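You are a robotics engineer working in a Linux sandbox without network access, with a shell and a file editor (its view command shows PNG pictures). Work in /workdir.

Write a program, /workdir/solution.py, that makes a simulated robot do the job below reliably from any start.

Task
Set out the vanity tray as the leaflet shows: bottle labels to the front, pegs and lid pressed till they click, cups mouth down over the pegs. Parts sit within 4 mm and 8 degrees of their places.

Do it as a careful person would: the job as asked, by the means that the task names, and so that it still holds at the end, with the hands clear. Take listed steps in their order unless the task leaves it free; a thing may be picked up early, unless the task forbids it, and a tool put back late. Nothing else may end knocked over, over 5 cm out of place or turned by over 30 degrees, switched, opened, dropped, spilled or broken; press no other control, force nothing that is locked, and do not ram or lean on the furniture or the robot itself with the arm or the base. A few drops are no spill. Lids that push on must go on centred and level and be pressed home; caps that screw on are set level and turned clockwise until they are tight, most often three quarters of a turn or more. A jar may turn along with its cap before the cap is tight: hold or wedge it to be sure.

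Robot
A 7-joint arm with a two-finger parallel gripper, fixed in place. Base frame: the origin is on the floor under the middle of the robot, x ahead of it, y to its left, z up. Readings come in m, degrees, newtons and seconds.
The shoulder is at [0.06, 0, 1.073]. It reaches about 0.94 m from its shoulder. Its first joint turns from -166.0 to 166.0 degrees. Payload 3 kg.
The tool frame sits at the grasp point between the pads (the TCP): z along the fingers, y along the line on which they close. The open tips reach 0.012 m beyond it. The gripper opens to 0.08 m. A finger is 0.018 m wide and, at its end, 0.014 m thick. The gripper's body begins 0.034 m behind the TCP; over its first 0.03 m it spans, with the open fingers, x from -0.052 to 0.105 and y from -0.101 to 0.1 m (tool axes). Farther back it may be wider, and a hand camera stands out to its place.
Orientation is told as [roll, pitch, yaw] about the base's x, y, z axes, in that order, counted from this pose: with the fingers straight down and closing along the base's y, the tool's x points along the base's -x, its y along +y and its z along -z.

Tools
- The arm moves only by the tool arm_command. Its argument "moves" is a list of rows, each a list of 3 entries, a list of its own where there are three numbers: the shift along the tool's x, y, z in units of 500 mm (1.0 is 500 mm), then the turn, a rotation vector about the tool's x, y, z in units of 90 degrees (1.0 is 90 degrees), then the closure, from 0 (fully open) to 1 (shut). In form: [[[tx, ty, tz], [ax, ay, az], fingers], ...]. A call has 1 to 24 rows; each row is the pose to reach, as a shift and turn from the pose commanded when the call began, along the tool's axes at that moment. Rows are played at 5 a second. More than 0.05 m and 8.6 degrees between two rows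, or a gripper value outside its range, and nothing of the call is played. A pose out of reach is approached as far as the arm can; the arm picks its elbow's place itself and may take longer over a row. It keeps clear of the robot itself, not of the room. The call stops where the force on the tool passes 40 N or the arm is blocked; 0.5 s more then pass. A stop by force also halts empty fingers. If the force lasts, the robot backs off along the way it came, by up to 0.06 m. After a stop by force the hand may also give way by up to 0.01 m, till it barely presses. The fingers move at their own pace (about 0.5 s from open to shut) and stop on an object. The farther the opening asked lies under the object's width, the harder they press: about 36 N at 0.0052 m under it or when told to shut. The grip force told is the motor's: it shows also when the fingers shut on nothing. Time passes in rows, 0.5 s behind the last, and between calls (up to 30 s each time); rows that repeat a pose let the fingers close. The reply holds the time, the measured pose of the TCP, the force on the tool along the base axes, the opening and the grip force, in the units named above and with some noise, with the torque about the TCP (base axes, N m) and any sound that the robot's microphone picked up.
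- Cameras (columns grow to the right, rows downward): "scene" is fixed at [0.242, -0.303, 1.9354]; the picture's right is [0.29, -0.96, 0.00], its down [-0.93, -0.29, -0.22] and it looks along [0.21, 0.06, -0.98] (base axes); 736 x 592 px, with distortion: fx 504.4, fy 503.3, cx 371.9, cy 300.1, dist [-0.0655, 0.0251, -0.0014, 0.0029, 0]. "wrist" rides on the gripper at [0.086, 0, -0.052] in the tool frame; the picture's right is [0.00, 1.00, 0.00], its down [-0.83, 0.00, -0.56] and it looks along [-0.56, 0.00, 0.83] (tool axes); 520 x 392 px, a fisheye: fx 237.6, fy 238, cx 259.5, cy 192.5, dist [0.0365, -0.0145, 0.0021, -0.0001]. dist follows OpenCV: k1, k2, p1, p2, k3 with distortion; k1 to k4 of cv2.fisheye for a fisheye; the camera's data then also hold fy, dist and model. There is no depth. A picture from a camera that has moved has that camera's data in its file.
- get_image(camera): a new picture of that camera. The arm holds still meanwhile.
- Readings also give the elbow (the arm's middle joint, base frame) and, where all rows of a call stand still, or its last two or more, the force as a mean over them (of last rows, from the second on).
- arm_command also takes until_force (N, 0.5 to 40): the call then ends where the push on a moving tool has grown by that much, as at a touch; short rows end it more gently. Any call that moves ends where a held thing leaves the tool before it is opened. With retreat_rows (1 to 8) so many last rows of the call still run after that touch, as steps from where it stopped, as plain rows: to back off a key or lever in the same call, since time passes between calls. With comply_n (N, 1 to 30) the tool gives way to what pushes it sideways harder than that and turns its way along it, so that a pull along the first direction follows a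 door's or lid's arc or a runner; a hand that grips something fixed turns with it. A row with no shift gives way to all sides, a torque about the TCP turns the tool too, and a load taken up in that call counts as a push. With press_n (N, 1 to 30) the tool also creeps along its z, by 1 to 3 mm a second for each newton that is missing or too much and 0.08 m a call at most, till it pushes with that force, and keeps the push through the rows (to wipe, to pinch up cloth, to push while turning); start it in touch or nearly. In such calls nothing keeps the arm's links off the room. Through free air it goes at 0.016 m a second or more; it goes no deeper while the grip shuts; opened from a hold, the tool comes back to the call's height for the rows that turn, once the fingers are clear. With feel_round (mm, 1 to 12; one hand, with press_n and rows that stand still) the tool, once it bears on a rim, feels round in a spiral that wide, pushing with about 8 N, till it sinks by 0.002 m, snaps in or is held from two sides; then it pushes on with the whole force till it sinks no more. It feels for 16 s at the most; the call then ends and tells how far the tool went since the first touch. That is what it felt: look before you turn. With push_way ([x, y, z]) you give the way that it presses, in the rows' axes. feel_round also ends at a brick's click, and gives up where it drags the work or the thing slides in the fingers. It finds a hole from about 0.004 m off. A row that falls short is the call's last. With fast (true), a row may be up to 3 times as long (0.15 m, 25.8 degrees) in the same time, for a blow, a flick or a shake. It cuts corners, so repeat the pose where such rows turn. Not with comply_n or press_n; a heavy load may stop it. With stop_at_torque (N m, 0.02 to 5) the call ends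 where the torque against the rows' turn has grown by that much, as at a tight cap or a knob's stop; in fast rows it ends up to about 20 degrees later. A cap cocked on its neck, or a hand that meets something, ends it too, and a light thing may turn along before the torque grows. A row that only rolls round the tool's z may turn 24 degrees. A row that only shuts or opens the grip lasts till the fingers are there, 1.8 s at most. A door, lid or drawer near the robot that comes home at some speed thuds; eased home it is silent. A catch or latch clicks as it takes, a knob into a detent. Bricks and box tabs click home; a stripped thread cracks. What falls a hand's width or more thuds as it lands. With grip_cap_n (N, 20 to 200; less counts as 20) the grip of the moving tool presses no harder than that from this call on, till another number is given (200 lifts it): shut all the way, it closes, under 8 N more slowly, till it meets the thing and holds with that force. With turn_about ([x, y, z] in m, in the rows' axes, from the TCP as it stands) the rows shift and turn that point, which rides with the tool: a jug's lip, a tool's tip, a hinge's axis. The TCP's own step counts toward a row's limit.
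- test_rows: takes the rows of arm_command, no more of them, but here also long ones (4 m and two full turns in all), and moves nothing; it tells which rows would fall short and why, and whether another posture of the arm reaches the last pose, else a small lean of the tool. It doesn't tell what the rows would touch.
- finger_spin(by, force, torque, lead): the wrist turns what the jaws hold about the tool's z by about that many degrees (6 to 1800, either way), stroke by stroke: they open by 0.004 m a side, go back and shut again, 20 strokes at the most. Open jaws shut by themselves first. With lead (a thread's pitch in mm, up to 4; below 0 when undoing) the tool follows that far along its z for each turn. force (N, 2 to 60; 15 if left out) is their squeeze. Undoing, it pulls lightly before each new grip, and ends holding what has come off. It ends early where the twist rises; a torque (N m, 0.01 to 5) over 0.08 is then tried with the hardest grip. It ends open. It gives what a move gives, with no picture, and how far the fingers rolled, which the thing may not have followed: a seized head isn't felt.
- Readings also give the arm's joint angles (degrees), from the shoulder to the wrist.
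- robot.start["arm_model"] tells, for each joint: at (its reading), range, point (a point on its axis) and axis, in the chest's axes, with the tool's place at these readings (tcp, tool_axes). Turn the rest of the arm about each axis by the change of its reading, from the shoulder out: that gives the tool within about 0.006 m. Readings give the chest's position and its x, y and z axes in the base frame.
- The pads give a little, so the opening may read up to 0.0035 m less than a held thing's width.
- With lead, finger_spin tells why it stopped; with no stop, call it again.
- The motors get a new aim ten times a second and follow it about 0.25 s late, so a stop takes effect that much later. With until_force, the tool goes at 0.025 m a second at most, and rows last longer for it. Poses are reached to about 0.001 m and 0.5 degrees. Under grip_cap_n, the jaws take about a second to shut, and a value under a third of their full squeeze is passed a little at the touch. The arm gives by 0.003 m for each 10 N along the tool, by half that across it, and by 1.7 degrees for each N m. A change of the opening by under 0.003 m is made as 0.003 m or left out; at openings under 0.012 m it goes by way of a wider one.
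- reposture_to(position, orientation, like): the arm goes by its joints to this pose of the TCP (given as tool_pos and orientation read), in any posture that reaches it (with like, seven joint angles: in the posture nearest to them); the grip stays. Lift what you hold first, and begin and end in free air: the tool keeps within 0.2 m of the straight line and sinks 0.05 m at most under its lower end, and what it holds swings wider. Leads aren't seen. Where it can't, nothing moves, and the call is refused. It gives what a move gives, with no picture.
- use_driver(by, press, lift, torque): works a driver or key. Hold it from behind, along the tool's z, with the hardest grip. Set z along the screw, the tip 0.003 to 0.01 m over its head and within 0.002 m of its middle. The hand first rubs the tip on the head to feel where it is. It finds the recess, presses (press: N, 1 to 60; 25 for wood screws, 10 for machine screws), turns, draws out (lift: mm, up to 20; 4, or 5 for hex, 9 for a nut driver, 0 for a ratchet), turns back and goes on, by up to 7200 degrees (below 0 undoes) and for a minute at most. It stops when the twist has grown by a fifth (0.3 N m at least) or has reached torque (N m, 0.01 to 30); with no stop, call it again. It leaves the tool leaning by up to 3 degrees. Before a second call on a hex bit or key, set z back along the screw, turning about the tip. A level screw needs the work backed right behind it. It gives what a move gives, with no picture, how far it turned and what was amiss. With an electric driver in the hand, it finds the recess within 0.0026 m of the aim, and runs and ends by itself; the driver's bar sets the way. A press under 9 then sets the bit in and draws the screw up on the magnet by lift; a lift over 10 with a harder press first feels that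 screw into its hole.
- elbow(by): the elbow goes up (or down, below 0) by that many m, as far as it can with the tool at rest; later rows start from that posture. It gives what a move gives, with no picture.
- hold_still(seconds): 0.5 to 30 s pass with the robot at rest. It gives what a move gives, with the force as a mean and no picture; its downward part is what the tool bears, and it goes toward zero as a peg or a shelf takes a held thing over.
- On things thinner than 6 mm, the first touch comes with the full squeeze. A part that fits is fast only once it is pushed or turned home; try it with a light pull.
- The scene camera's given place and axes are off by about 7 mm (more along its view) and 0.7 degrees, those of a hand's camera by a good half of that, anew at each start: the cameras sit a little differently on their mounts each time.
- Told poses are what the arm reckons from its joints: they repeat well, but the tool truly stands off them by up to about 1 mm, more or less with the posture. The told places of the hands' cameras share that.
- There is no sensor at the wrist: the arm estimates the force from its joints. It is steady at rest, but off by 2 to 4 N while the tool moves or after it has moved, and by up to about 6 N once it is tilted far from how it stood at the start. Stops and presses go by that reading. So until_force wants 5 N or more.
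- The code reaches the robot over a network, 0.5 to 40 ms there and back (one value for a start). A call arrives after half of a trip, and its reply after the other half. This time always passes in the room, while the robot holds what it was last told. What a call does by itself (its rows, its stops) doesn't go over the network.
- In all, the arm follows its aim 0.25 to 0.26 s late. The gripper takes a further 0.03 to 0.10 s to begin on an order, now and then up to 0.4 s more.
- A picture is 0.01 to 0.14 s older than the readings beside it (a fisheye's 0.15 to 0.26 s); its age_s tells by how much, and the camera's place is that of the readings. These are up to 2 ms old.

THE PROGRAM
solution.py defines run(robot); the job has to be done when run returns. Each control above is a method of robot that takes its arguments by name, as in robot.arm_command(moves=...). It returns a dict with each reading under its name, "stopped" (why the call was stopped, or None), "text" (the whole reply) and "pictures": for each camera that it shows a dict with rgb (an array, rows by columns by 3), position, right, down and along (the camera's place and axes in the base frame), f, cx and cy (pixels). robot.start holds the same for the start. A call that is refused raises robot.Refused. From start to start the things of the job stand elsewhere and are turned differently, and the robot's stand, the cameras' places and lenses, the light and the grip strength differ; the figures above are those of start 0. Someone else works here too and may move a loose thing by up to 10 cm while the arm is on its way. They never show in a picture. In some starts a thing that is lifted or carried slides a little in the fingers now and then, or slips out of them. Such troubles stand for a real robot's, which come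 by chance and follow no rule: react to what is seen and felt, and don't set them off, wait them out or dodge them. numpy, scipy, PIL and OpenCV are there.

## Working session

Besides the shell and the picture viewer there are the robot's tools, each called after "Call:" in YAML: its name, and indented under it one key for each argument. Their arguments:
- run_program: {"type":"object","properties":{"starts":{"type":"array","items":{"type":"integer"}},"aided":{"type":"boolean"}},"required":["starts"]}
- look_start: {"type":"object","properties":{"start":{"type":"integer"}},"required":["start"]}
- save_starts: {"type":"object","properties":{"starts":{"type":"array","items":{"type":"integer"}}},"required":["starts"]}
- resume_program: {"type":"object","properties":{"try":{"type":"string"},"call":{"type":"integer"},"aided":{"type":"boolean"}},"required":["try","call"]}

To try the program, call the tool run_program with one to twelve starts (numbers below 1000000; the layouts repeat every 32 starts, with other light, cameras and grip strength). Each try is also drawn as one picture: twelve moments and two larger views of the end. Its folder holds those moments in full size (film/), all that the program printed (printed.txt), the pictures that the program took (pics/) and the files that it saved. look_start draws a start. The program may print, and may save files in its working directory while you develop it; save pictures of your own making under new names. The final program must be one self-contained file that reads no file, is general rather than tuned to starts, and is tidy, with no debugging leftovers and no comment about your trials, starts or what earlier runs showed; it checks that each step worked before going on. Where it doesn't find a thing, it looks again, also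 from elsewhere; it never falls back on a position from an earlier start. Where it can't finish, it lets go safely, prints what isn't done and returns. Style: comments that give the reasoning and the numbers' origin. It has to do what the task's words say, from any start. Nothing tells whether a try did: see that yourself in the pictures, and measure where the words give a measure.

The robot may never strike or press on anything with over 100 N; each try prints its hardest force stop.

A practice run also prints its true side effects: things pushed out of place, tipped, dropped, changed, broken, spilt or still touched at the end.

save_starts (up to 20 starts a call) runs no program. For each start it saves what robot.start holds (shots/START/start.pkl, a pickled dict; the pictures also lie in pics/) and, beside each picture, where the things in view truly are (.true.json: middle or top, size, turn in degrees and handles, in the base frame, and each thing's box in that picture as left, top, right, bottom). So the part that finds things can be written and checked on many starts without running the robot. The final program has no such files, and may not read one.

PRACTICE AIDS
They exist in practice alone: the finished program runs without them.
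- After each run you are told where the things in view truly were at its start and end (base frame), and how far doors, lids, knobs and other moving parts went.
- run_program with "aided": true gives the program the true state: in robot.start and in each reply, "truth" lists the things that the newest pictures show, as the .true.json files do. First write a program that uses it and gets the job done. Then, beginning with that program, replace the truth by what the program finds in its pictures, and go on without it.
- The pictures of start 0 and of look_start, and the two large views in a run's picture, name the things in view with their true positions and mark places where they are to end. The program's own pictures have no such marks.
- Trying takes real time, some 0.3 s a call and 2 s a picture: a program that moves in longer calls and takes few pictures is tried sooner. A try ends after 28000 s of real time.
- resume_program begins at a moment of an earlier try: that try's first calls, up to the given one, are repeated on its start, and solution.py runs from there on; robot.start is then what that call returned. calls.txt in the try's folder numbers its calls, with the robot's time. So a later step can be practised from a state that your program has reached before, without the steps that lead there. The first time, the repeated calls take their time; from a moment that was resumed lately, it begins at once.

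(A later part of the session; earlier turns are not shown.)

Call:
run_program:
  starts: [320,321,322,323,324,325,326,327,328,329]
  aided: false

```text
start 320: the program ran to its end; ended at 1027 s after 570 calls; force stops 0; side effects: none; picture: runs/048_start320/film.png
truly, at the start (base frame, m): hand wash dispenser middle [0.822, -0.07, 0.835], turned 38.0 degrees; amenity caddy middle [0.399, 0.023, 0.771], turned 1.0 degrees; shower cap carton middle [0.369, 0.271, 0.79], turned -90.0 degrees; cotton bud carton middle [0.351, -0.246, 0.79], turned 107.0 degrees; teal dental kit middle [0.62, 0.16, 0.84], turned 0.0 degrees; comb carton middle [0.58, 0.16, 0.82], turned 0.0 degrees; orange dental kit middle [0.546, 0.16, 0.84], turned 0.0 degrees; welcome sign middle [0.383, 0.159, 0.785], turned 0.0 degrees; rinse cup middle [0.461, -0.554, 0.782], turned 105.0 degrees; rinse cup middle [0.647, -0.588, 0.782], turned -101.0 degrees; shampoo miniature middle [0.414, -0.238, 0.781], turned -107.0 degrees; conditioner miniature middle [0.308, -0.427, 0.781], turned 100.0 degrees; shower gel miniature middle [0.427, -0.67, 0.781], turned 20.0 degrees; body lotion miniature middle [0.403, -0.399, 0.781], turned -169.0 degrees; china soap dish middle [0.56, 0.312, 0.751], turned -91.0 degrees; lavender soap middle [0.324, -0.078, 0.75], turned 82.0 degrees
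truly, at the end (base frame, m): hand wash dispenser middle [0.591, -0.074, 0.845], turned -90.0 degrees; amenity caddy middle [0.595, -0.175, 0.781], turned -90.0 degrees; shower cap carton middle [0.582, -0.152, 0.805], turned -91.0 degrees; cotton bud carton middle [0.581, -0.198, 0.805], turned 89.0 degrees; teal dental kit middle [0.607, -0.144, 0.85], turned -90.0 degrees; comb carton middle [0.607, -0.175, 0.83], turned -91.0 degrees; orange dental kit middle [0.608, -0.207, 0.85], turned -90.0 degrees; welcome sign middle [0.501, -0.395, 0.79], turned -90.0 degrees; rinse cup middle [0.595, -0.424, 0.792], turned 105.0 degrees; rinse cup middle [0.595, -0.344, 0.792], turned -100.0 degrees; shampoo miniature middle [0.504, -0.165, 0.791], turned -90.0 degrees; conditioner miniature middle [0.505, -0.21, 0.791], turned -90.0 degrees; shower gel miniature middle [0.504, -0.256, 0.791], turned -91.0 degrees; body lotion miniature middle [0.504, -0.301, 0.791], turned -89.0 degrees; china soap dish middle [0.505, -0.085, 0.761], turned -90.0 degrees; lavender soap middle [0.506, -0.085, 0.774], turned -90.0 degrees
orange kit: the orange kit slipped out of the fingers.
dispenser: the dispenser slipped out of the fingers.
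dish: the dish slipped out of the fingers.
The tray is set out.

start 321: the program ran to its end; ended at 832 s after 528 calls; force stops 0; side effects: none; picture: runs/048_start321/film.png
truly, at the start (base frame, m): hand wash dispenser middle [0.344, 0.558, 0.835], turned -9.0 degrees; amenity caddy middle [0.27, 0.489, 0.771], turned -42.0 degrees; shower cap carton middle [0.132, 0.677, 0.79], turned 161.0 degrees; cotton bud carton middle [0.104, 0.593, 0.79], turned -55.0 degrees; teal dental kit middle [0.312, 0.711, 0.84], turned 47.0 degrees; comb carton middle [0.285, 0.682, 0.82], turned 47.0 degrees; orange dental kit middle [0.262, 0.657, 0.84], turned 47.0 degrees; welcome sign middle [0.153, 0.536, 0.785], turned 47.0 degrees; rinse cup middle [0.743, 0.099, 0.782], turned -3.0 degrees; rinse cup middle [0.797, 0.195, 0.782], turned -46.0 degrees; shampoo miniature middle [0.563, 0.098, 0.781], turned 45.0 degrees; conditioner miniature middle [0.412, 0.278, 0.781], turned -165.0 degrees; shower gel miniature middle [0.535, 0.187, 0.781], turned -167.0 degrees; body lotion miniature middle [0.313, 0.264, 0.781], turned -136.0 degrees; china soap dish middle [0.327, 0.368, 0.751], turned -27.0 degrees; lavender soap middle [0.511, 0.673, 0.75], turned -41.0 degrees
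truly, at the end (base frame, m): hand wash dispenser middle [0.471, 0.506, 0.845], turned -44.0 degrees; amenity caddy middle [0.545, 0.438, 0.781], turned -45.0 degrees; shower cap carton middle [0.52, 0.445, 0.805], turned 135.0 degrees; cotton bud carton middle [0.552, 0.412, 0.805], turned -45.0 degrees; teal dental kit middle [0.532, 0.468, 0.85], turned -45.0 degrees; comb carton middle [0.555, 0.446, 0.83], turned -45.0 degrees; orange dental kit middle [0.576, 0.425, 0.85], turned -44.0 degrees; welcome sign middle [0.634, 0.218, 0.79], turned -45.0 degrees; rinse cup middle [0.662, 0.32, 0.792], turned -3.0 degrees; rinse cup middle [0.72, 0.263, 0.792], turned -46.0 degrees; shampoo miniature middle [0.474, 0.382, 0.791], turned -46.0 degrees; conditioner miniature middle [0.505, 0.35, 0.791], turned -45.0 degrees; shower gel miniature middle [0.537, 0.319, 0.791], turned -42.0 degrees; body lotion miniature middle [0.569, 0.286, 0.791], turned -44.0 degrees; china soap dish middle [0.417, 0.439, 0.761], turned 135.0 degrees; lavender soap middle [0.417, 0.439, 0.774], turned -45.0 degrees
The tray is set out.

start 322: the program ran to its end; ended at 863 s after 548 calls; force stops 0; side effects: none; picture: runs/048_start322/film.png
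truly, at the start (base frame, m): hand wash dispenser middle [0.469, 0.684, 0.835], turned 104.0 degrees; amenity caddy middle [0.392, 0.281, 0.771], turned 44.0 degrees; shower cap carton middle [0.424, 0.388, 0.79], turned 144.0 degrees; cotton bud carton middle [0.221, 0.372, 0.79], turned -93.0 degrees; teal dental kit middle [0.431, 0.516, 0.84], turned 45.0 degrees; comb carton middle [0.403, 0.488, 0.82], turned 45.0 degrees; orange dental kit middle [0.379, 0.464, 0.84], turned 45.0 degrees; welcome sign middle [0.264, 0.348, 0.785], turned 45.0 degrees; rinse cup middle [0.838, -0.098, 0.782], turned -164.0 degrees; rinse cup middle [0.943, 0.044, 0.782], turned -65.0 degrees; shampoo miniature middle [0.551, 0.089, 0.781], turned 76.0 degrees; conditioner miniature middle [0.636, -0.023, 0.781], turned 143.0 degrees; shower gel miniature middle [0.56, 0.002, 0.781], turned -46.0 degrees; body lotion miniature middle [0.477, 0.054, 0.781], turned -74.0 degrees; china soap dish middle [0.293, 0.231, 0.751], turned -30.0 degrees; lavender soap middle [0.391, 0.164, 0.75], turned -33.0 degrees
truly, at the end (base frame, m): hand wash dispenser middle [0.576, 0.331, 0.845], turned -46.0 degrees; amenity caddy middle [0.651, 0.262, 0.781], turned -45.0 degrees; shower cap carton middle [0.625, 0.269, 0.805], turned 135.0 degrees; cotton bud carton middle [0.658, 0.235, 0.805], turned -45.0 degrees; teal dental kit middle [0.639, 0.293, 0.85], turned -45.0 degrees; comb carton middle [0.66, 0.27, 0.83], turned -45.0 degrees; orange dental kit middle [0.683, 0.248, 0.85], turned -45.0 degrees; welcome sign middle [0.741, 0.042, 0.79], turned -45.0 degrees; rinse cup middle [0.826, 0.085, 0.792], turned -164.0 degrees; rinse cup middle [0.768, 0.143, 0.792], turned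 -67.0 degrees; shampoo miniature middle [0.579, 0.205, 0.791], turned -44.0 degrees; conditioner miniature middle [0.611, 0.174, 0.791], turned -44.0 degrees; shower gel miniature middle [0.642, 0.141, 0.791], turned -41.0 degrees; body lotion miniature middle [0.675, 0.109, 0.791], turned -44.0 degrees; china soap dish middle [0.524, 0.262, 0.761], turned 135.0 degrees; lavender soap middle [0.525, 0.263, 0.774], turned 136.0 degrees
shower gel: the shower gel slipped out of the fingers.
body lotion: its label is not where it seemed to be.
The tray is set out.

start 323: the program ran to its end; ended at 844 s after 533 calls; force stops 0; side effects: none; picture: runs/048_start323/film.png
truly, at the start (base frame, m): hand wash dispenser middle [0.546, 0.098, 0.835], turned -167.0 degrees; amenity caddy middle [0.403, 0.133, 0.771], turned 5.0 degrees; shower cap carton middle [0.679, 0.14, 0.79], turned 153.0 degrees; cotton bud carton middle [0.468, 0.269, 0.79], turned -113.0 degrees; teal dental kit middle [0.57, 0.21, 0.84], turned 0.0 degrees; comb carton middle [0.53, 0.21, 0.82], turned 0.0 degrees; orange dental kit middle [0.496, 0.21, 0.84], turned 0.0 degrees; welcome sign middle [0.333, 0.209, 0.785], turned 0.0 degrees; rinse cup middle [0.428, -0.502, 0.782], turned -100.0 degrees; rinse cup middle [0.542, -0.558, 0.782], turned 23.0 degrees; shampoo miniature middle [0.349, -0.293, 0.781], turned 78.0 degrees; conditioner miniature middle [0.357, -0.119, 0.781], turned -59.0 degrees; shower gel miniature middle [0.284, -0.605, 0.781], turned -36.0 degrees; body lotion miniature middle [0.288, 0.14, 0.781], turned 64.0 degrees; china soap dish middle [0.312, 0.052, 0.751], turned -4.0 degrees; lavender soap middle [0.287, -0.123, 0.75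], turned 149.0 degrees
truly, at the end (base frame, m): hand wash dispenser middle [0.54, -0.025, 0.845], turned -89.0 degrees; amenity caddy middle [0.544, -0.125, 0.781], turned -90.0 degrees; shower cap carton middle [0.531, -0.102, 0.805], turned 90.0 degrees; cotton bud carton middle [0.531, -0.149, 0.805], turned 90.0 degrees; teal dental kit middle [0.556, -0.095, 0.85], turned -90.0 degrees; comb carton middle [0.558, -0.126, 0.83], turned -90.0 degrees; orange dental kit middle [0.556, -0.156, 0.85], turned -90.0 degrees; welcome sign middle [0.452, -0.345, 0.79], turned -90.0 degrees; rinse cup middle [0.544, -0.375, 0.792], turned -101.0 degrees; rinse cup middle [0.545, -0.293, 0.792], turned 22.0 degrees; shampoo miniature middle [0.454, -0.116, 0.791], turned -94.0 degrees; conditioner miniature middle [0.454, -0.16, 0.791], turned -91.0 degrees; shower gel miniature middle [0.454, -0.206, 0.791], turned -92.0 degrees; body lotion miniature middle [0.454, -0.251, 0.791], turned -90.0 degrees; china soap dish middle [0.456, -0.035, 0.761], turned -90.0 degrees; lavender soap middle [0.456, -0.035, 0.774], turned -90.0 degrees
jar: the fingers did not close on the jar.
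The tray is set out.

start 324: the program ran to its end; ended at 797 s after 505 calls; force stops 0; side effects: none; picture: runs/048_start324/film.png
truly, at the start (base frame, m): hand wash dispenser middle [0.644, 0.462, 0.835], turned 69.0 degrees; amenity caddy middle [0.35, 0.409, 0.771], turned 66.0 degrees; shower cap carton middle [0.466, 0.658, 0.79], turned 106.0 degrees; cotton bud carton middle [0.563, 0.56, 0.79], turned 92.0 degrees; teal dental kit middle [0.327, 0.66, 0.84], turned 57.0 degrees; comb carton middle [0.305, 0.626, 0.82], turned 57.0 degrees; orange dental kit middle [0.286, 0.598, 0.84], turned 57.0 degrees; welcome sign middle [0.199, 0.46, 0.785], turned 57.0 degrees; rinse cup middle [0.77, -0.031, 0.782], turned -44.0 degrees; rinse cup middle [0.874, 0.039, 0.782], turned 136.0 degrees; shampoo miniature middle [0.542, 0.115, 0.781], turned -78.0 degrees; conditioner miniature middle [0.449, 0.146, 0.781], turned -120.0 degrees; shower gel miniature middle [0.508, 0.033, 0.781], turned 32.0 degrees; body lotion miniature middle [0.407, 0.193, 0.781], turned -12.0 degrees; china soap dish middle [0.24, 0.317, 0.751], turned -173.0 degrees; lavender soap middle [0.337, 0.237, 0.75], turned -36.0 degrees
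truly, at the end (base frame, m): hand wash dispenser middle [0.506, 0.4, 0.845], turned -44.0 degrees; amenity caddy middle [0.58, 0.331, 0.781], turned -45.0 degrees; shower cap carton middle [0.554, 0.339, 0.805], turned 135.0 degrees; cotton bud carton middle [0.587, 0.307, 0.805], turned 135.0 degrees; teal dental kit middle [0.568, 0.363, 0.85], turned -45.0 degrees; comb carton middle [0.588, 0.341, 0.83], turned -45.0 degrees; orange dental kit middle [0.612, 0.318, 0.85], turned -45.0 degrees; welcome sign middle [0.669, 0.112, 0.79], turned -45.0 degrees; rinse cup middle [0.756, 0.156, 0.792], turned -44.0 degrees; rinse cup middle [0.699, 0.213, 0.792], turned 135.0 degrees; shampoo miniature middle [0.51, 0.276, 0.791], turned -44.0 degrees; conditioner miniature middle [0.54, 0.244, 0.791], turned -46.0 degrees; shower gel miniature middle [0.573, 0.212, 0.791], turned -46.0 degrees; body lotion miniature middle [0.604, 0.18, 0.791], turned -44.0 degrees; china soap dish middle [0.453, 0.332, 0.761], turned 135.0 degrees; lavender soap middle [0.452, 0.333, 0.774], turned -45.0 degrees
The tray is set out.

start 325: the program ran to its end; ended at 831 s after 521 calls; force stops 0; side effects: none; picture: runs/048_start325/film.png
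truly, at the start (base frame, m): hand wash dispenser middle [0.501, 0.556, 0.835], turned 172.0 degrees; amenity caddy middle [0.359, 0.397, 0.771], turned 46.0 degrees; shower cap carton middle [0.438, 0.447, 0.79], turned 50.0 degrees; cotton bud carton middle [0.269, 0.432, 0.79], turned -150.0 degrees; teal dental kit middle [0.395, 0.682, 0.84], turned 42.0 degrees; comb carton middle [0.366, 0.656, 0.82], turned 42.0 degrees; orange dental kit middle [0.341, 0.633, 0.84], turned 42.0 degrees; welcome sign middle [0.221, 0.522, 0.785], turned 42.0 degrees; rinse cup middle [0.783, -0.018, 0.782], turned -63.0 degrees; rinse cup middle [0.839, 0.086, 0.782], turned -31.0 degrees; shampoo miniature middle [0.431, 0.153, 0.781], turned 46.0 degrees; conditioner miniature middle [0.613, 0.52, 0.781], turned -124.0 degrees; shower gel miniature middle [0.63, -0.006, 0.781], turned 0.0 degrees; body lotion miniature middle [0.252, 0.265, 0.781], turned 167.0 degrees; china soap dish middle [0.227, 0.344, 0.751], turned -117.0 degrees; lavender soap middle [0.325, 0.223, 0.75], turned -33.0 degrees
truly, at the end (base frame, m): hand wash dispenser middle [0.506, 0.401, 0.845], turned -45.0 degrees; amenity caddy middle [0.58, 0.331, 0.781], turned -45.0 degrees; shower cap carton middle [0.554, 0.338, 0.805], turned 135.0 degrees; cotton bud carton middle [0.588, 0.305, 0.805], turned 135.0 degrees; teal dental kit middle [0.568, 0.362, 0.85], turned -45.0 degrees; comb carton middle [0.589, 0.34, 0.83], turned -45.0 degrees; orange dental kit middle [0.611, 0.318, 0.85], turned -45.0 degrees; welcome sign middle [0.669, 0.112, 0.79], turned -45.0 degrees; rinse cup middle [0.755, 0.156, 0.792], turned -61.0 degrees; rinse cup middle [0.699, 0.214, 0.792], turned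 -30.0 degrees; shampoo miniature middle [0.509, 0.276, 0.791], turned -44.0 degrees; conditioner miniature middle [0.541, 0.244, 0.791], turned -44.0 degrees; shower gel miniature middle [0.572, 0.211, 0.791], turned -46.0 degrees; body lotion miniature middle [0.605, 0.18, 0.791], turned -45.0 degrees; china soap dish middle [0.454, 0.333, 0.761], turned 135.0 degrees; lavender soap middle [0.454, 0.333, 0.774], turned -45.0 degrees
The tray is set out.

start 326: the program ran to its end; ended at 973 s after 576 calls; force stops 0; side effects: none; picture: runs/048_start326/film.png
truly, at the start (base frame, m): hand wash dispenser middle [0.209, 0.524, 0.835], turned 159.0 degrees; amenity caddy middle [0.621, 0.478, 0.771], turned 34.0 degrees; shower cap carton middle [0.497, 0.456, 0.79], turned -4.0 degrees; cotton bud carton middle [0.446, 0.627, 0.79], turned -138.0 degrees; teal dental kit middle [0.36, 0.516, 0.84], turned 45.0 degrees; comb carton middle [0.332, 0.488, 0.82], turned 45.0 degrees; orange dental kit middle [0.308, 0.464, 0.84], turned 45.0 degrees; welcome sign middle [0.194, 0.348, 0.785], turned 45.0 degrees; rinse cup middle [0.785, -0.066, 0.782], turned -47.0 degrees; rinse cup middle [0.885, 0.006, 0.782], turned 91.0 degrees; shampoo miniature middle [0.775, -0.206, 0.781], turned 108.0 degrees; conditioner miniature middle [0.302, 0.136, 0.781], turned -29.0 degrees; shower gel miniature middle [0.499, -0.027, 0.781], turned -147.0 degrees; body lotion miniature middle [0.602, -0.182, 0.781], turned 53.0 degrees; china soap dish middle [0.287, 0.282, 0.751], turned 129.0 degrees; lavender soap middle [0.45, 0.069, 0.75], turned -125.0 degrees
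truly, at the end (base frame, m): hand wash dispenser middle [0.506, 0.329, 0.845], turned -50.0 degrees; amenity caddy middle [0.579, 0.262, 0.781], turned -45.0 degrees; shower cap carton middle [0.553, 0.269, 0.805], turned -45.0 degrees; cotton bud carton middle [0.586, 0.237, 0.805], turned -45.0 degrees; teal dental kit middle [0.566, 0.293, 0.85], turned -45.0 degrees; comb carton middle [0.589, 0.271, 0.83], turned -46.0 degrees; orange dental kit middle [0.611, 0.249, 0.85], turned -45.0 degrees; welcome sign middle [0.669, 0.041, 0.79], turned -45.0 degrees; rinse cup middle [0.755, 0.086, 0.792], turned -47.0 degrees; rinse cup middle [0.698, 0.143, 0.792], turned 91.0 degrees; shampoo miniature middle [0.509, 0.205, 0.791], turned -45.0 degrees; conditioner miniature middle [0.54, 0.174, 0.791], turned -45.0 degrees; shower gel miniature middle [0.572, 0.141, 0.791], turned -41.0 degrees; body lotion miniature middle [0.605, 0.109, 0.791], turned -44.0 degrees; china soap dish middle [0.453, 0.262, 0.761], turned -45.0 degrees; lavender soap middle [0.453, 0.262, 0.774], turned 135.0 degrees
yellow carton: the yellow carton slipped out of the fingers.
The tray is set out.

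start 327: the program ran to its end; ended at 1129 s after 656 calls; force stops 0; side effects: none; picture: runs/048_start327/film.png
truly, at the start (base frame, m): hand wash dispenser middle [0.432, 0.479, 0.835], turned -53.0 degrees; amenity caddy middle [0.608, 0.651, 0.771], turned -11.0 degrees; shower cap carton middle [0.355, 0.66, 0.79], turned 63.0 degrees; cotton bud carton middle [0.513, 0.71, 0.79], turned 114.0 degrees; teal dental kit middle [0.434, 0.644, 0.84], turned 44.0 degrees; comb carton middle [0.405, 0.616, 0.82], turned 44.0 degrees; orange dental kit middle [0.38, 0.593, 0.84], turned 44.0 degrees; welcome sign middle [0.264, 0.479, 0.785], turned 44.0 degrees; rinse cup middle [0.821, 0.055, 0.782], turned -151.0 degrees; rinse cup middle [0.914, 0.126, 0.782], turned -35.0 degrees; shampoo miniature middle [0.702, 0.048, 0.781], turned -135.0 degrees; conditioner miniature middle [0.526, 0.253, 0.781], turned -105.0 degrees; shower gel miniature middle [0.363, 0.286, 0.781], turned 80.0 degrees; body lotion miniature middle [0.499, 0.176, 0.781], turned 119.0 degrees; china soap dish middle [0.372, 0.391, 0.751], turned -71.0 degrees; lavender soap middle [0.459, 0.231, 0.75], turned -46.0 degrees
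truly, at the end (base frame, m): hand wash dispenser middle [0.577, 0.47, 0.845], turned -45.0 degrees; amenity caddy middle [0.651, 0.403, 0.781], turned -45.0 degrees; shower cap carton middle [0.625, 0.409, 0.805], turned 135.0 degrees; cotton bud carton middle [0.657, 0.377, 0.805], turned 135.0 degrees; teal dental kit middle [0.639, 0.434, 0.85], turned -45.0 degrees; comb carton middle [0.66, 0.411, 0.83], turned 135.0 degrees; orange dental kit middle [0.683, 0.39, 0.85], turned -45.0 degrees; welcome sign middle [0.74, 0.182, 0.79], turned -45.0 degrees; rinse cup middle [0.77, 0.284, 0.792], turned -150.0 degrees; rinse cup middle [0.827, 0.227, 0.792], turned 40.0 degrees; shampoo miniature middle [0.58, 0.346, 0.791], turned -44.0 degrees; conditioner miniature middle [0.611, 0.314, 0.791], turned -45.0 degrees; shower gel miniature middle [0.643, 0.282, 0.791], turned -46.0 degrees; body lotion miniature middle [0.675, 0.25, 0.791], turned -45.0 degrees; china soap dish middle [0.523, 0.402, 0.761], turned 135.0 degrees; lavender soap middle [0.523, 0.402, 0.774], turned 135.0 degrees
caddy: the teal kit slipped out of the fingers.
The tray is set out.

start 328: the program ran to its end; ended at 850 s after 532 calls; force stops 0; side effects: none; picture: runs/048_start328/film.png
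truly, at the start (base frame, m): hand wash dispenser middle [0.117, 0.588, 0.835], turned 131.0 degrees; amenity caddy middle [0.328, 0.482, 0.771], turned -152.0 degrees; shower cap carton middle [0.052, 0.523, 0.79], turned 132.0 degrees; cotton bud carton middle [0.059, 0.451, 0.79], turned 167.0 degrees; teal dental kit middle [0.29, 0.587, 0.84], turned 45.0 degrees; comb carton middle [0.261, 0.559, 0.82], turned 45.0 degrees; orange dental kit middle [0.237, 0.535, 0.84], turned 45.0 degrees; welcome sign middle [0.123, 0.419, 0.785], turned 45.0 degrees; rinse cup middle [0.685, -0.002, 0.782], turned -52.0 degrees; rinse cup middle [0.825, 0.131, 0.782], turned -146.0 degrees; shampoo miniature middle [0.54, 0.017, 0.781], turned 111.0 degrees; conditioner miniature middle [0.176, 0.344, 0.781], turned 179.0 degrees; shower gel miniature middle [0.381, 0.147, 0.781], turned -157.0 degrees; body lotion miniature middle [0.481, 0.04, 0.781], turned -131.0 degrees; china soap dish middle [0.266, 0.304, 0.751], turned -78.0 degrees; lavender soap middle [0.295, 0.162, 0.75], turned -127.0 degrees
truly, at the end (base frame, m): hand wash dispenser middle [0.436, 0.4, 0.845], turned -44.0 degrees; amenity caddy middle [0.508, 0.332, 0.781], turned -45.0 degrees; shower cap carton middle [0.483, 0.34, 0.805], turned 135.0 degrees; cotton bud carton middle [0.515, 0.307, 0.805], turned 135.0 degrees; teal dental kit middle [0.497, 0.363, 0.85], turned -45.0 degrees; comb carton middle [0.517, 0.341, 0.83], turned -45.0 degrees; orange dental kit middle [0.54, 0.319, 0.85], turned -45.0 degrees; welcome sign middle [0.599, 0.112, 0.79], turned -45.0 degrees; rinse cup middle [0.685, 0.156, 0.792], turned -53.0 degrees; rinse cup middle [0.628, 0.214, 0.792], turned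 -147.0 degrees; shampoo miniature middle [0.438, 0.275, 0.791], turned -46.0 degrees; conditioner miniature middle [0.469, 0.244, 0.791], turned -46.0 degrees; shower gel miniature middle [0.501, 0.213, 0.791], turned -43.0 degrees; body lotion miniature middle [0.533, 0.18, 0.791], turned -45.0 degrees; china soap dish middle [0.382, 0.333, 0.761], turned 135.0 degrees; lavender soap middle [0.382, 0.333, 0.774], turned -45.0 degrees
The tray is set out.

start 329: the program ran to its end; ended at 783 s after 508 calls; force stops 0; side effects: none; picture: runs/048_start329/film.png
truly, at the start (base frame, m): hand wash dispenser middle [0.558, 0.715, 0.835], turned 141.0 degrees; amenity caddy middle [0.24, 0.515, 0.771], turned 30.0 degrees; shower cap carton middle [0.35, 0.508, 0.79], turned -165.0 degrees; cotton bud carton middle [0.424, 0.783, 0.79], turned -162.0 degrees; teal dental kit middle [0.244, 0.666, 0.84], turned 45.0 degrees; comb carton middle [0.215, 0.637, 0.82], turned 45.0 degrees; orange dental kit middle [0.191, 0.613, 0.84], turned 45.0 degrees; welcome sign middle [0.077, 0.497, 0.785], turned 45.0 degrees; rinse cup middle [0.707, 0.004, 0.782], turned -108.0 degrees; rinse cup middle [0.814, 0.146, 0.782], turned -10.0 degrees; shampoo miniature middle [0.575, 0.006, 0.781], turned -47.0 degrees; conditioner miniature middle [0.348, 0.246, 0.781], turned -87.0 degrees; shower gel miniature middle [0.531, 0.154, 0.781], turned -140.0 degrees; body lotion miniature middle [0.415, 0.167, 0.781], turned -24.0 degrees; china soap dish middle [0.172, 0.396, 0.751], turned -112.0 degrees; lavender soap middle [0.256, 0.283, 0.75], turned -57.0 degrees
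truly, at the end (base frame, m): hand wash dispenser middle [0.436, 0.472, 0.845], turned -43.0 degrees; amenity caddy middle [0.51, 0.402, 0.781], turned -46.0 degrees; shower cap carton middle [0.484, 0.409, 0.805], turned 135.0 degrees; cotton bud carton middle [0.516, 0.377, 0.805], turned 135.0 degrees; teal dental kit middle [0.497, 0.433, 0.85], turned -45.0 degrees; comb carton middle [0.519, 0.41, 0.83], turned -46.0 degrees; orange dental kit middle [0.54, 0.389, 0.85], turned -45.0 degrees; welcome sign middle [0.598, 0.182, 0.79], turned -45.0 degrees; rinse cup middle [0.686, 0.227, 0.792], turned -109.0 degrees; rinse cup middle [0.628, 0.283, 0.792], turned -9.0 degrees; shampoo miniature middle [0.438, 0.347, 0.791], turned -45.0 degrees; conditioner miniature middle [0.47, 0.314, 0.791], turned -45.0 degrees; shower gel miniature middle [0.502, 0.282, 0.791], turned -46.0 degrees; body lotion miniature middle [0.533, 0.251, 0.791], turned -44.0 degrees; china soap dish middle [0.382, 0.403, 0.761], turned 135.0 degrees; lavender soap middle [0.381, 0.403, 0.774], turned -45.0 degrees
The tray is set out.
```

```bash
cd /workdir && ls runs/048_start320 runs/048_start320/film && cat runs/048_start320/printed.txt | head -30 && ls dev && grep -n "click" runs/048_start320/calls.txt | head
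```

```text
runs/048_start320:
calls.txt
film
film.png
pics
printed.txt
solution.py

runs/048_start320/film:
00_0s.png
01_39s.png
02_95s.png
03_138s.png
04_175s.png
05_246s.png
06_307s.png
07_428s.png
08_542s.png
09_786s.png
10_920s.png
11_1027s.png
orange kit: the orange kit slipped out of the fingers.
dispenser: the dispenser slipped out of the fingers.
dish: the dish slipped out of the fingers.
The tray is set out.
bot.py
brief.py
build.sh
calls.py
cam.py
carry.py
common.py
drop.py
dropall.sh
dropnotes.sh
ed.py
explore_lib.py
fall.py
hook.py
late.py
lint.py
m.py
m2.py
mc.py
mcw.py
mf.py
mont.py
moves.py
only.py
prdbg.py
probe.sh
rect.py
rel.py
replay.py
resume.py
show.py
signs.py
slides.py
state.py
stats.py
story.py
strip.py
t1.py
t10.py
t11.py
t12.py
t13.py
t14.py
t15.py
t16.py
t17.py
t18.py
t19.py
t2.py
t20.py
t21.py
t22.py
t3.py
t30.py
t31.py
t32.py
t33.py
t34.py
t35.py
t36.py
t37.py
t38.py
t39.py
t4.py
t40.py
t41.py
t42.py
t43.py
t44.py
t45.py
t46.py
t47.py
t48.py
t49.py
t5.py
t50.py
t51.py
t52.py
t53.py
t54.py
t55.py
t56.py
t57.py
t58.py
t59.py
t6.py
t60.py
t61.py
t62.py
t63.py
t64.py
t65.py
t66.py
t67.py
t68.py
t7.py
t70.py
t71.py
t72.py
t73.py
t74.py
t8.py
t9.py
```

View /workdir/runs/048_start320/film.png

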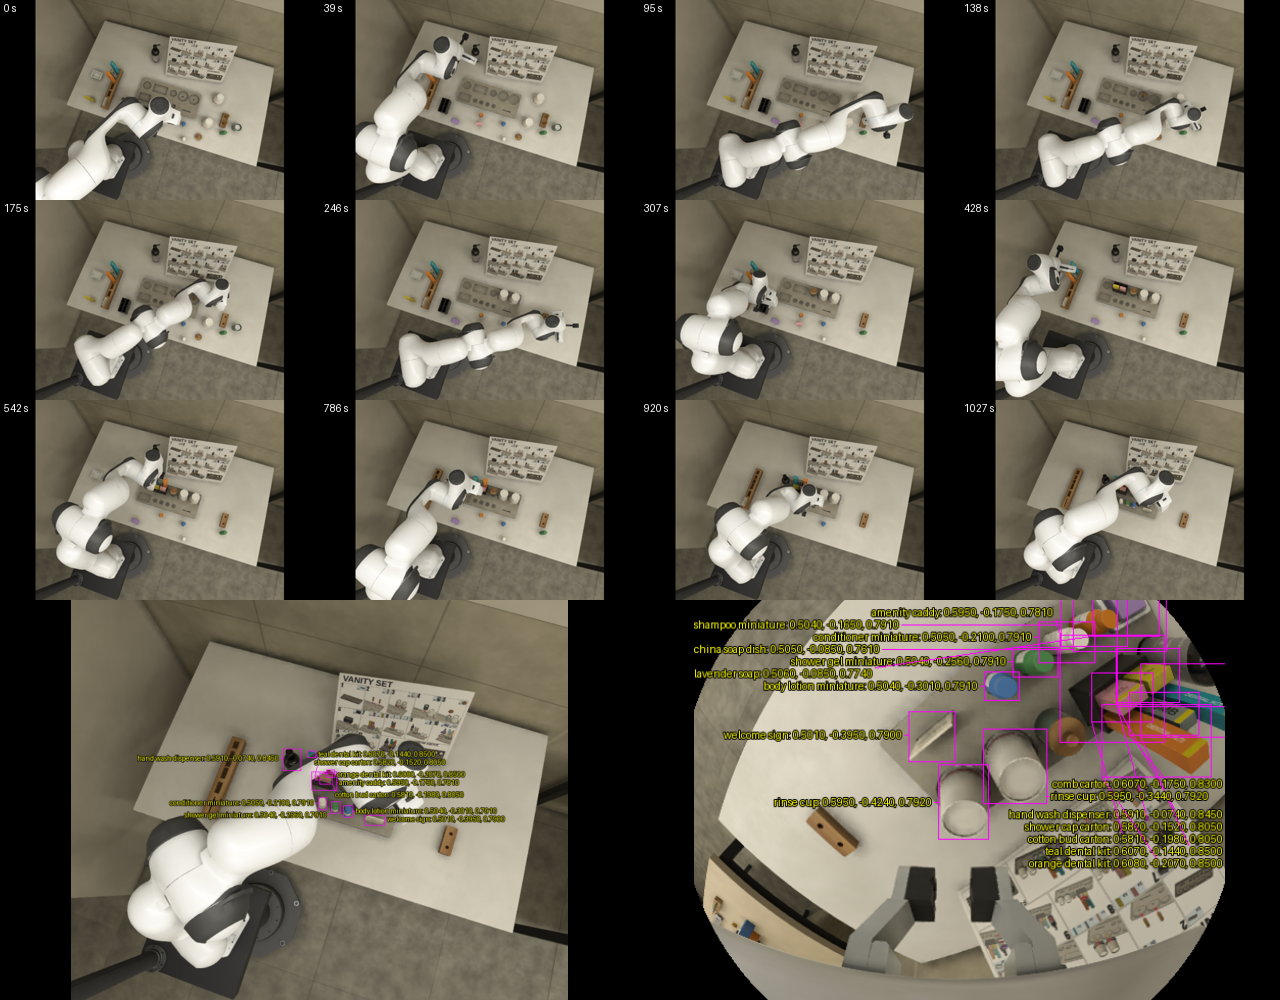

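```bash
cd /workdir && head -5 runs/048_start320/calls.txt | cut -c1-300; ls runs/048_start320/pics | tail -8; grep -n "click" solution.py | head -20
cat > /tmp/chk.py <<'E'
import numpy as np
# caddy, dispenser, cap, bud, teal, comb, orange, sign, cupA, cupB, shampoo, cond, gel, lotion, dish, soap
R={
320:(-90,[(.595,-.175),(.591,-.074),(.582,-.152),(.581,-.198),(.607,-.144),(.607,-.175),(.608,-.207),(.501,-.395),(.595,-.344),(.595,-.424),(.504,-.165),(.505,-.21),(.504,-.256),(.504,-.301),(.505,-.085),(.506,-.085)]),
321:(-45,[(.545,.438),(.471,.506),(.52,.445),(.552,.412),(.532,.468),(.555,.446),(.576,.425),(.634,.218),(.662,.32),(.72,.263),(.474,.382),(.505,.35),(.537,.319),(.569,.286),(.417,.439),(.417,.439)]),
322:(-45,[(.651,.262),(.576,.331),(.625,.269),(.658,.235),(.639,.293),(.66,.27),(.683,.248),(.741,.042),(.768,.143),(.826,.085),(.579,.205),(.611,.174),(.642,.141),(.675,.109),(.524,.262),(.525,.263)]),
323:(-90,[(.544,-.125),(.54,-.025),(.531,-.102),(.531,-.149),(.556,-.095),(.558,-.126),(.556,-.156),(.452,-.345),(.545,-.293),(.544,-.375),(.454,-.116),(.454,-.16),(.454,-.206),(.454,-.251),(.456,-.035),(.456,-.035)]),
324:(-45,[(.58,.331),(.506,.4),(.554,.339),(.587,.307),(.568,.363),(.588,.341),(.612,.318),(.669,.112),(.699,.213),(.756,.156),(.51,.276),(.54,.244),(.573,.212),(.604,.18),(.453,.332),(.452,.333)]),
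325:(-45,[(.58,.331),(.506,.401),(.554,.338),(.588,.305),(.568,.362),(.589,.34),(.611,.318),(.669,.112),(.699,.214),(.755,.156),(.509,.276),(.541,.244),(.572,.211),(.605,.18),(.454,.333),(.454,.333)]),
326:(-45,[(.579,.262),(.506,.329),(.553,.269),(.586,.237),(.566,.293),(.589,.271),(.611,.249),(.669,.041),(.698,.143),(.755,.086),(.509,.205),(.54,.174),(.572,.141),(.605,.109),(.453,.262),(.453,.262)]),
327:(-45,[(.651,.403),(.577,.47),(.625,.409),(.657,.377),(.639,.434),(.66,.411),(.683,.39),(.74,.182),(.77,.284),(.827,.227),(.58,.346),(.611,.314),(.643,.282),(.675,.25),(.523,.402),(.523,.402)]),
328:(-45,[(.508,.332),(.436,.4),(.483,.34),(.515,.307),(.497,.363),(.517,.341),(.54,.319),(.599,.112),(.628,.214),(.685,.156),(.438,.275),(.469,.244),(.501,.213),(.533,.18),(.382,.333),(.382,.333)]),
329:(-45,[(.51,.402),(.436,.472),(.484,.409),(.516,.377),(.497,.433),(.519,.41),(.54,.389),(.598,.182),(.628,.283),(.686,.227),(.438,.347),(.47,.314),(.502,.282),(.533,.251),(.382,.403),(.381,.403)]),
}
A=[]
for s,(yaw,p) in R.items():
    p=np.array(p)*1000; a=np.radians(yaw); M=np.array([[np.cos(a),np.sin(a)],[-np.sin(a),np.cos(a)]])
    A.append((p-p.mean(0))@M.T)
A=np.array(A); m=np.median(A,0)
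print(np.round(m-m[0],1).tolist())
for s,a in zip(R,A): print(s,'largest offset from the common layout, mm: %.1f'%np.linalg.norm(a-m,axis=1).max())
E
python3 /tmp/chk.py
python3 - <<'E'
import glob
from PIL import Image, ImageDraw
W=Image.new('RGB',(520*4,392*3))
for i,s in enumerate(range(320,330)):
    f=sorted(glob.glob(f'/workdir/runs/048_start{s}/pics/*wrist*.png'))[-1]
    im=Image.open(f).convert('RGB'); ImageDraw.Draw(im).text((5,5),f'{s} {f[-14:]}',fill='yellow')
    W.paste(im,(520*(i%4),392*(i//4)))
W.save('/tmp/end048.png')
E
```

```text
1 1.1 s arm_command
2 5.3 s arm_command
3 5.3 s get_image
4 11.1 s arm_command
5 11.8 s arm_command
614_wrist.json
614_wrist.png
617_wrist.json
617_wrist.png
619_wrist.json
619_wrist.png
621_wrist.json
621_wrist.png
6:are pressed till they click. Every step is checked by a picture or a reading. What has been moved, or
647:    clicks: bool = False    # whether it has to be pressed home ...
648:    clicked: bool = False   # ... and whether that has been heard
696:                on_tray(x, BACK_ROW, 4), 6, any_way, clicks=True) for side, home, x in sides],
700:        Thing("lid", LID, (0.2, -0.21, -0.36), None, ("jar", 0, 0, 47.5), 7.5, any_way, clicks=True),
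1047:        thing.seated = (bool(thing.seat) and self.ready_for(thing) and (thing.clicked or not thing.clicks)
1225:            thing.seated, thing.clicked, thing.label = False, False, 0
1404:        self.clicked = False
1446:        self.clicked |= any(sound in str(self.state.get("heard")) for sound in ("snap", "click"))
1993:                                                     if not other.clicked and not world.contents(other)])
2323:        thing.host, thing.seated, thing.clicked = None, False, False
2431:        arm.clicked = False
2437:        if not (load.thing.clicks and place.host and place.host.name == load.thing.seat[0]):
2441:        if not arm.clicked and not lying(load.origin.pose):
2444:        if not arm.clicked:
2446:        return 0 if arm.clicked else max(height, place.depth)
2477:        if thing.clicks:    # it feels for its seat by itself, and each miss turns it farther in the fingers
2492:        thing.host, thing.clicked = place.host, arm.clicked
2513:        if max(rating, rival) > (GONE if thing.clicked else FOUND):
[[0.0, 0.0], [-100.3, -3.9], [-23.2, -13.3], [22.8, -13.3], [-30.3, 12.9], [0.6, 12.4], [31.7, 12.8], [219.2, -92.6], [168.0, 0.2], [248.9, -0.0], [-10.1, -89.9], [34.5, -90.3], [79.9, -90.4], [125.0, -90.4], [-90.0, -89.4], [-90.1, -89.2]]
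320 largest offset from the common layout, mm: 1.2
321 largest offset from the common layout, mm: 1.5
322 largest offset from the common layout, mm: 1.5
323 largest offset from the common layout, mm: 1.6
324 largest offset from the common layout, mm: 1.1
325 largest offset from the common layout, mm: 1.8
326 largest offset from the common layout, mm: 1.3
327 largest offset from the common layout, mm: 1.4
328 largest offset from the common layout, mm: 1.2
329 largest offset from the common layout, mm: 1.4
```

View /tmp/end048.png

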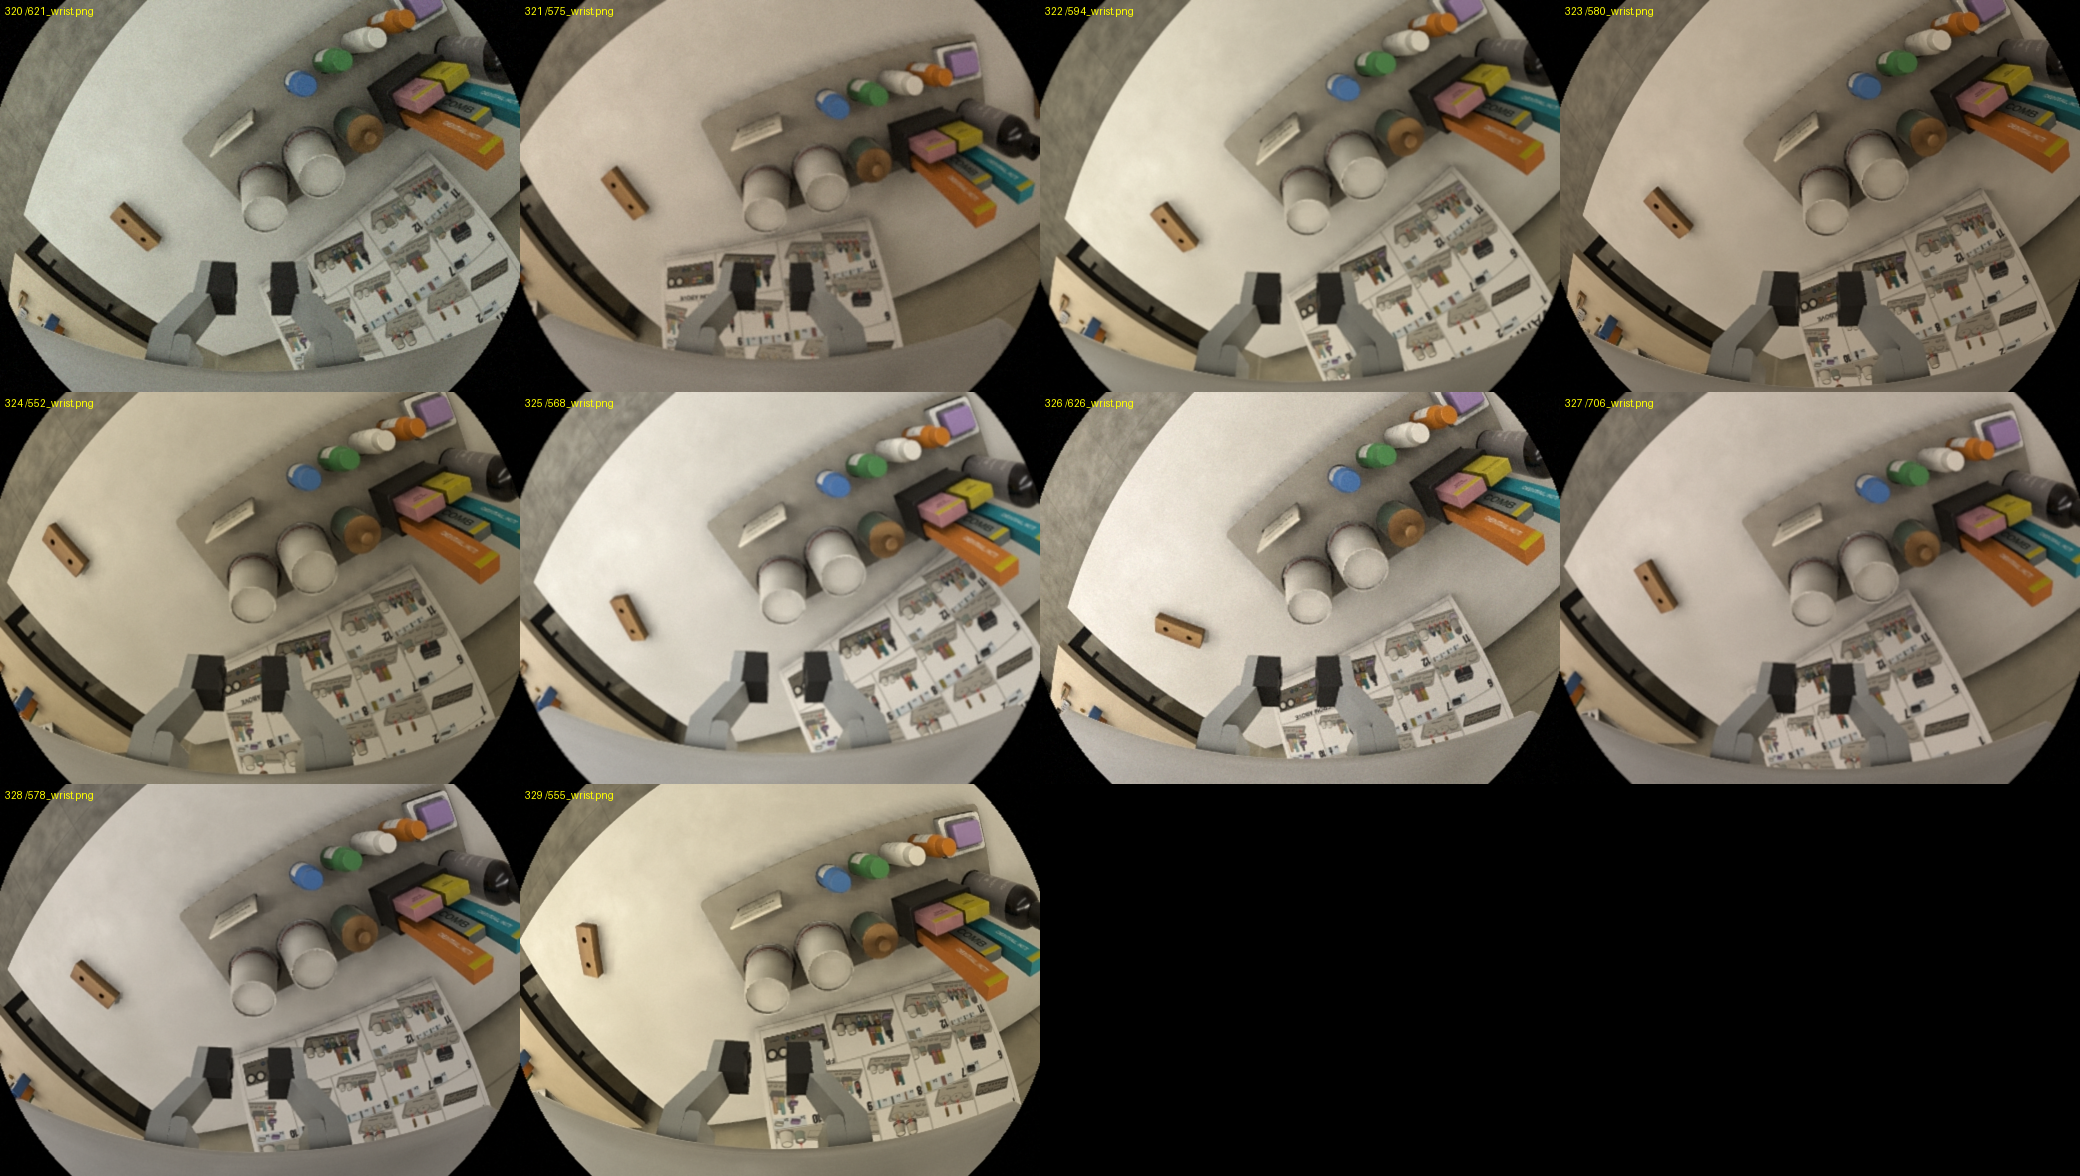

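```bash
cd /workdir && cmp solution.py runs/048_start327/solution.py && echo same; sed -n 1,60p solution.py; grep -n -i "start [0-9]\|trial\|earlier run\|debug\|open(\|pickle\|truth\|imwrite\|\.save(" solution.py; sed -n 2500,2622p solution.py
```

```text
same
"""Sets out the vanity tray as its leaflet shows.

The hand's camera is first calibrated on the tray. Each part is then found by laying a model of its
edges on pictures from several sides. In the leaflet's order, each is taken with the grip that leaves
the hand most room, measured again in the fingers, and lowered into its seat by touch; pegs and lid
are pressed till they click. Every step is checked by a picture or a reading. What has been moved, or
has slipped out of the fingers, is sought anew and picked up however it lies.
"""

from copy import copy
from dataclasses import dataclass, replace
from functools import cache, cached_property
from itertools import product

import cv2
import numpy as np
from scipy.ndimage import gaussian_filter1d, grey_closing
from scipy.spatial import ConvexHull, Delaunay
from scipy.spatial.transform import Rotation

MM = 1e-3
DEG = np.pi / 180
UP = np.array([0.0, 0.0, 1.0])


# ----------------------------------------------------------------------------------------------
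# Poses, as 4 x 4 matrices
# ----------------------------------------------------------------------------------------------

def pose(position=(0, 0, 0), axes=None):
    T = np.eye(4)
    T[:3, 3] = position
    if axes is not None:
        T[:3, :3] = axes
    return T


def rotation(vector):
    return cv2.Rodrigues(np.asarray(vector, float))[0]


def upright(x, y, z, yaw=0.0):
    return pose((x, y, z), rotation((0, 0, yaw)))


def inverse(T):
    return np.linalg.inv(T)


def transform(T, points):
    return np.asarray(points) @ T[:3, :3].T + T[:3, 3]


def shifted(T, shift):
    return pose(T[:3, 3] + shift, T[:3, :3])


def stepped(step):
    """The pose that a shift and a rotation vector (six numbers) lead to."""
    return pose(step[:3], rotation(step[3:6]))
            views = [self.fly(place.pose[:3, 3] + 0.26 * UP, 0, 0)]
        for yaw in (90, -90, None):
            T, rating = (world.pinpoint(thing, views) if thing.kind is SOAP
                         else world.remeasure(thing, views, 1.5 * MM))
            askew, rival = world.best(thing, caught(thing.kind, place), views, 1.5 * MM)
            if rating > max(rival + 0.06, FOUND) and gap(T, place.pose)[1] < 5 * DEG or yaw is None:
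                break
            views.append(self.fly(place.pose[:3, 3] + 0.25 * UP, yaw, -22))
        if thing.kind is BOTTLE and place.host:
            turn = label_turn(thing, [(views[0], T)], world.obstacles(thing))
            if turn and abs(turn) > 9 * DEG:    # from up here it is read to within 6 degrees
                T = T @ upright(0, 0, 0, turn)
        world.put(thing, askew if rival > rating + 0.1 else T)
        if max(rating, rival) > (GONE if thing.clicked else FOUND):
            world.check_seat(thing)
        else:
            self.astray.append(thing)

    def recover(self):
        """After trouble: puts back what is still in the fingers, and lifts the hand clear."""
        if self.load:
            load = self.load
            # Back where it was; on the counter, so turned that the hand is as it was when it took it.
            back = load.taken_at @ load.pose
            back = back if lying(back) else upright(*load.origin.pose[:3, 3], yaw_of(back))
            try:
                self.set_down(load.origin if load.origin.host else Place(back))
            except Trouble as trouble:
                print(f"While putting the {load.thing.name} back: {trouble}.")
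        self.let_go()

    def let_go(self):
        """Lowers what is in the fingers on to whatever is under it, opens, and lifts the hand clear."""
        arm, world = self.arm, self.world
        if self.load:
            thing = self.load.thing
            try:
                self.lower(arm.raised(world.counter - transform(arm.tool, self.load.skin())[:, 2].min()))
                self.astray.append(thing)
                self.release(arm.tool @ self.load.pose)
            except Trouble as trouble:
                print(f"While letting go of the {thing.name}: {trouble}.")
        arm.set_opening(min(max(arm.opening, arm.width + 8 * MM), FULL_OPENING))
        arm.follow([arm.raised(max(world.counter + 0.22 - arm.tool[2, 3], 0))], stride=0.02)

    # The whole -------------------------------------------------------------------------------

    def round_up(self):
        """Finds the things that have gone astray, holders first, since their contents go with them."""
        astray, self.astray = self.astray, []
        astray += [thing.host for thing in astray if not thing.seated and thing.host is not self.world.tray]
        for thing in self.world.things.values():
            if thing in astray:
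                self.seek(thing)
                if thing.pose is not None:
                    self.cleared.append(thing)
                    self.world.check_seat(thing)

    def see_to(self, thing):
        """Gets one part into its seat."""
        troubles = 0
        for _ in range(16):
            move = NO_MOVE
            try:
                if thing.pose is None:
                    self.astray.append(thing)
                self.round_up()
                if thing.pose is None:
                    print(f"The {thing.name} is nowhere to be seen.")
                    return
                if thing.seated or not self.world.ready_for(thing):
                    return
                move = next_move(self.arm, self.world, thing)
                if np.isinf(move.cost):
                    print(f"There is no way to take the {thing.name} and set it in.")
                    return
                if not self.approach(move):
                    continue
                if move.shove:
                    self.shove(move)
                else:
                    self.take(move)
                    self.set_down(move.place)
            except Trouble as trouble:
                print(f"{thing.name}: {trouble}.")
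                self.recover()
                if move.grip:
                    move.thing.failed += (move.grip,)
                troubles += 1
                if troubles == 5:
                    return

    def inspect(self):
        """Looks the tray over; what does not show in its seat any more is sought."""
        world = self.world
        for station in ((-0.13, -0.03, 0.27), (-0.05, 0.04, 0.32), (0.13, -0.03, 0.27)):
            view = self.fly(transform(world.tray.pose, station), 0, -5)
            self.astray += world.missing([thing for thing in world.standing() if thing.seated], view)
        self.round_up()

    def work(self):
        """Goes through the leaflet, and again for whatever is left."""
        self.survey()
        parts = [thing for thing in self.world.things.values() if thing.seat]
        for _ in range(3):
            for part in parts:
                if not part.seated and self.world.ready_for(part):
                    part.failed = ()
                    self.see_to(part)
            self.inspect()
            if all(part.seated for part in parts):
                break


def run(robot):
    job = Job(robot)
    try:
        job.work()
    except Trouble as trouble:
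        print(f"Giving up: {trouble}.")
        job.let_go()
    left = [thing.name for thing in job.world.things.values() if thing.seat and not thing.seated]
    print("Not done: " + ", ".join(left) + "." if left else "The tray is set out.")
```

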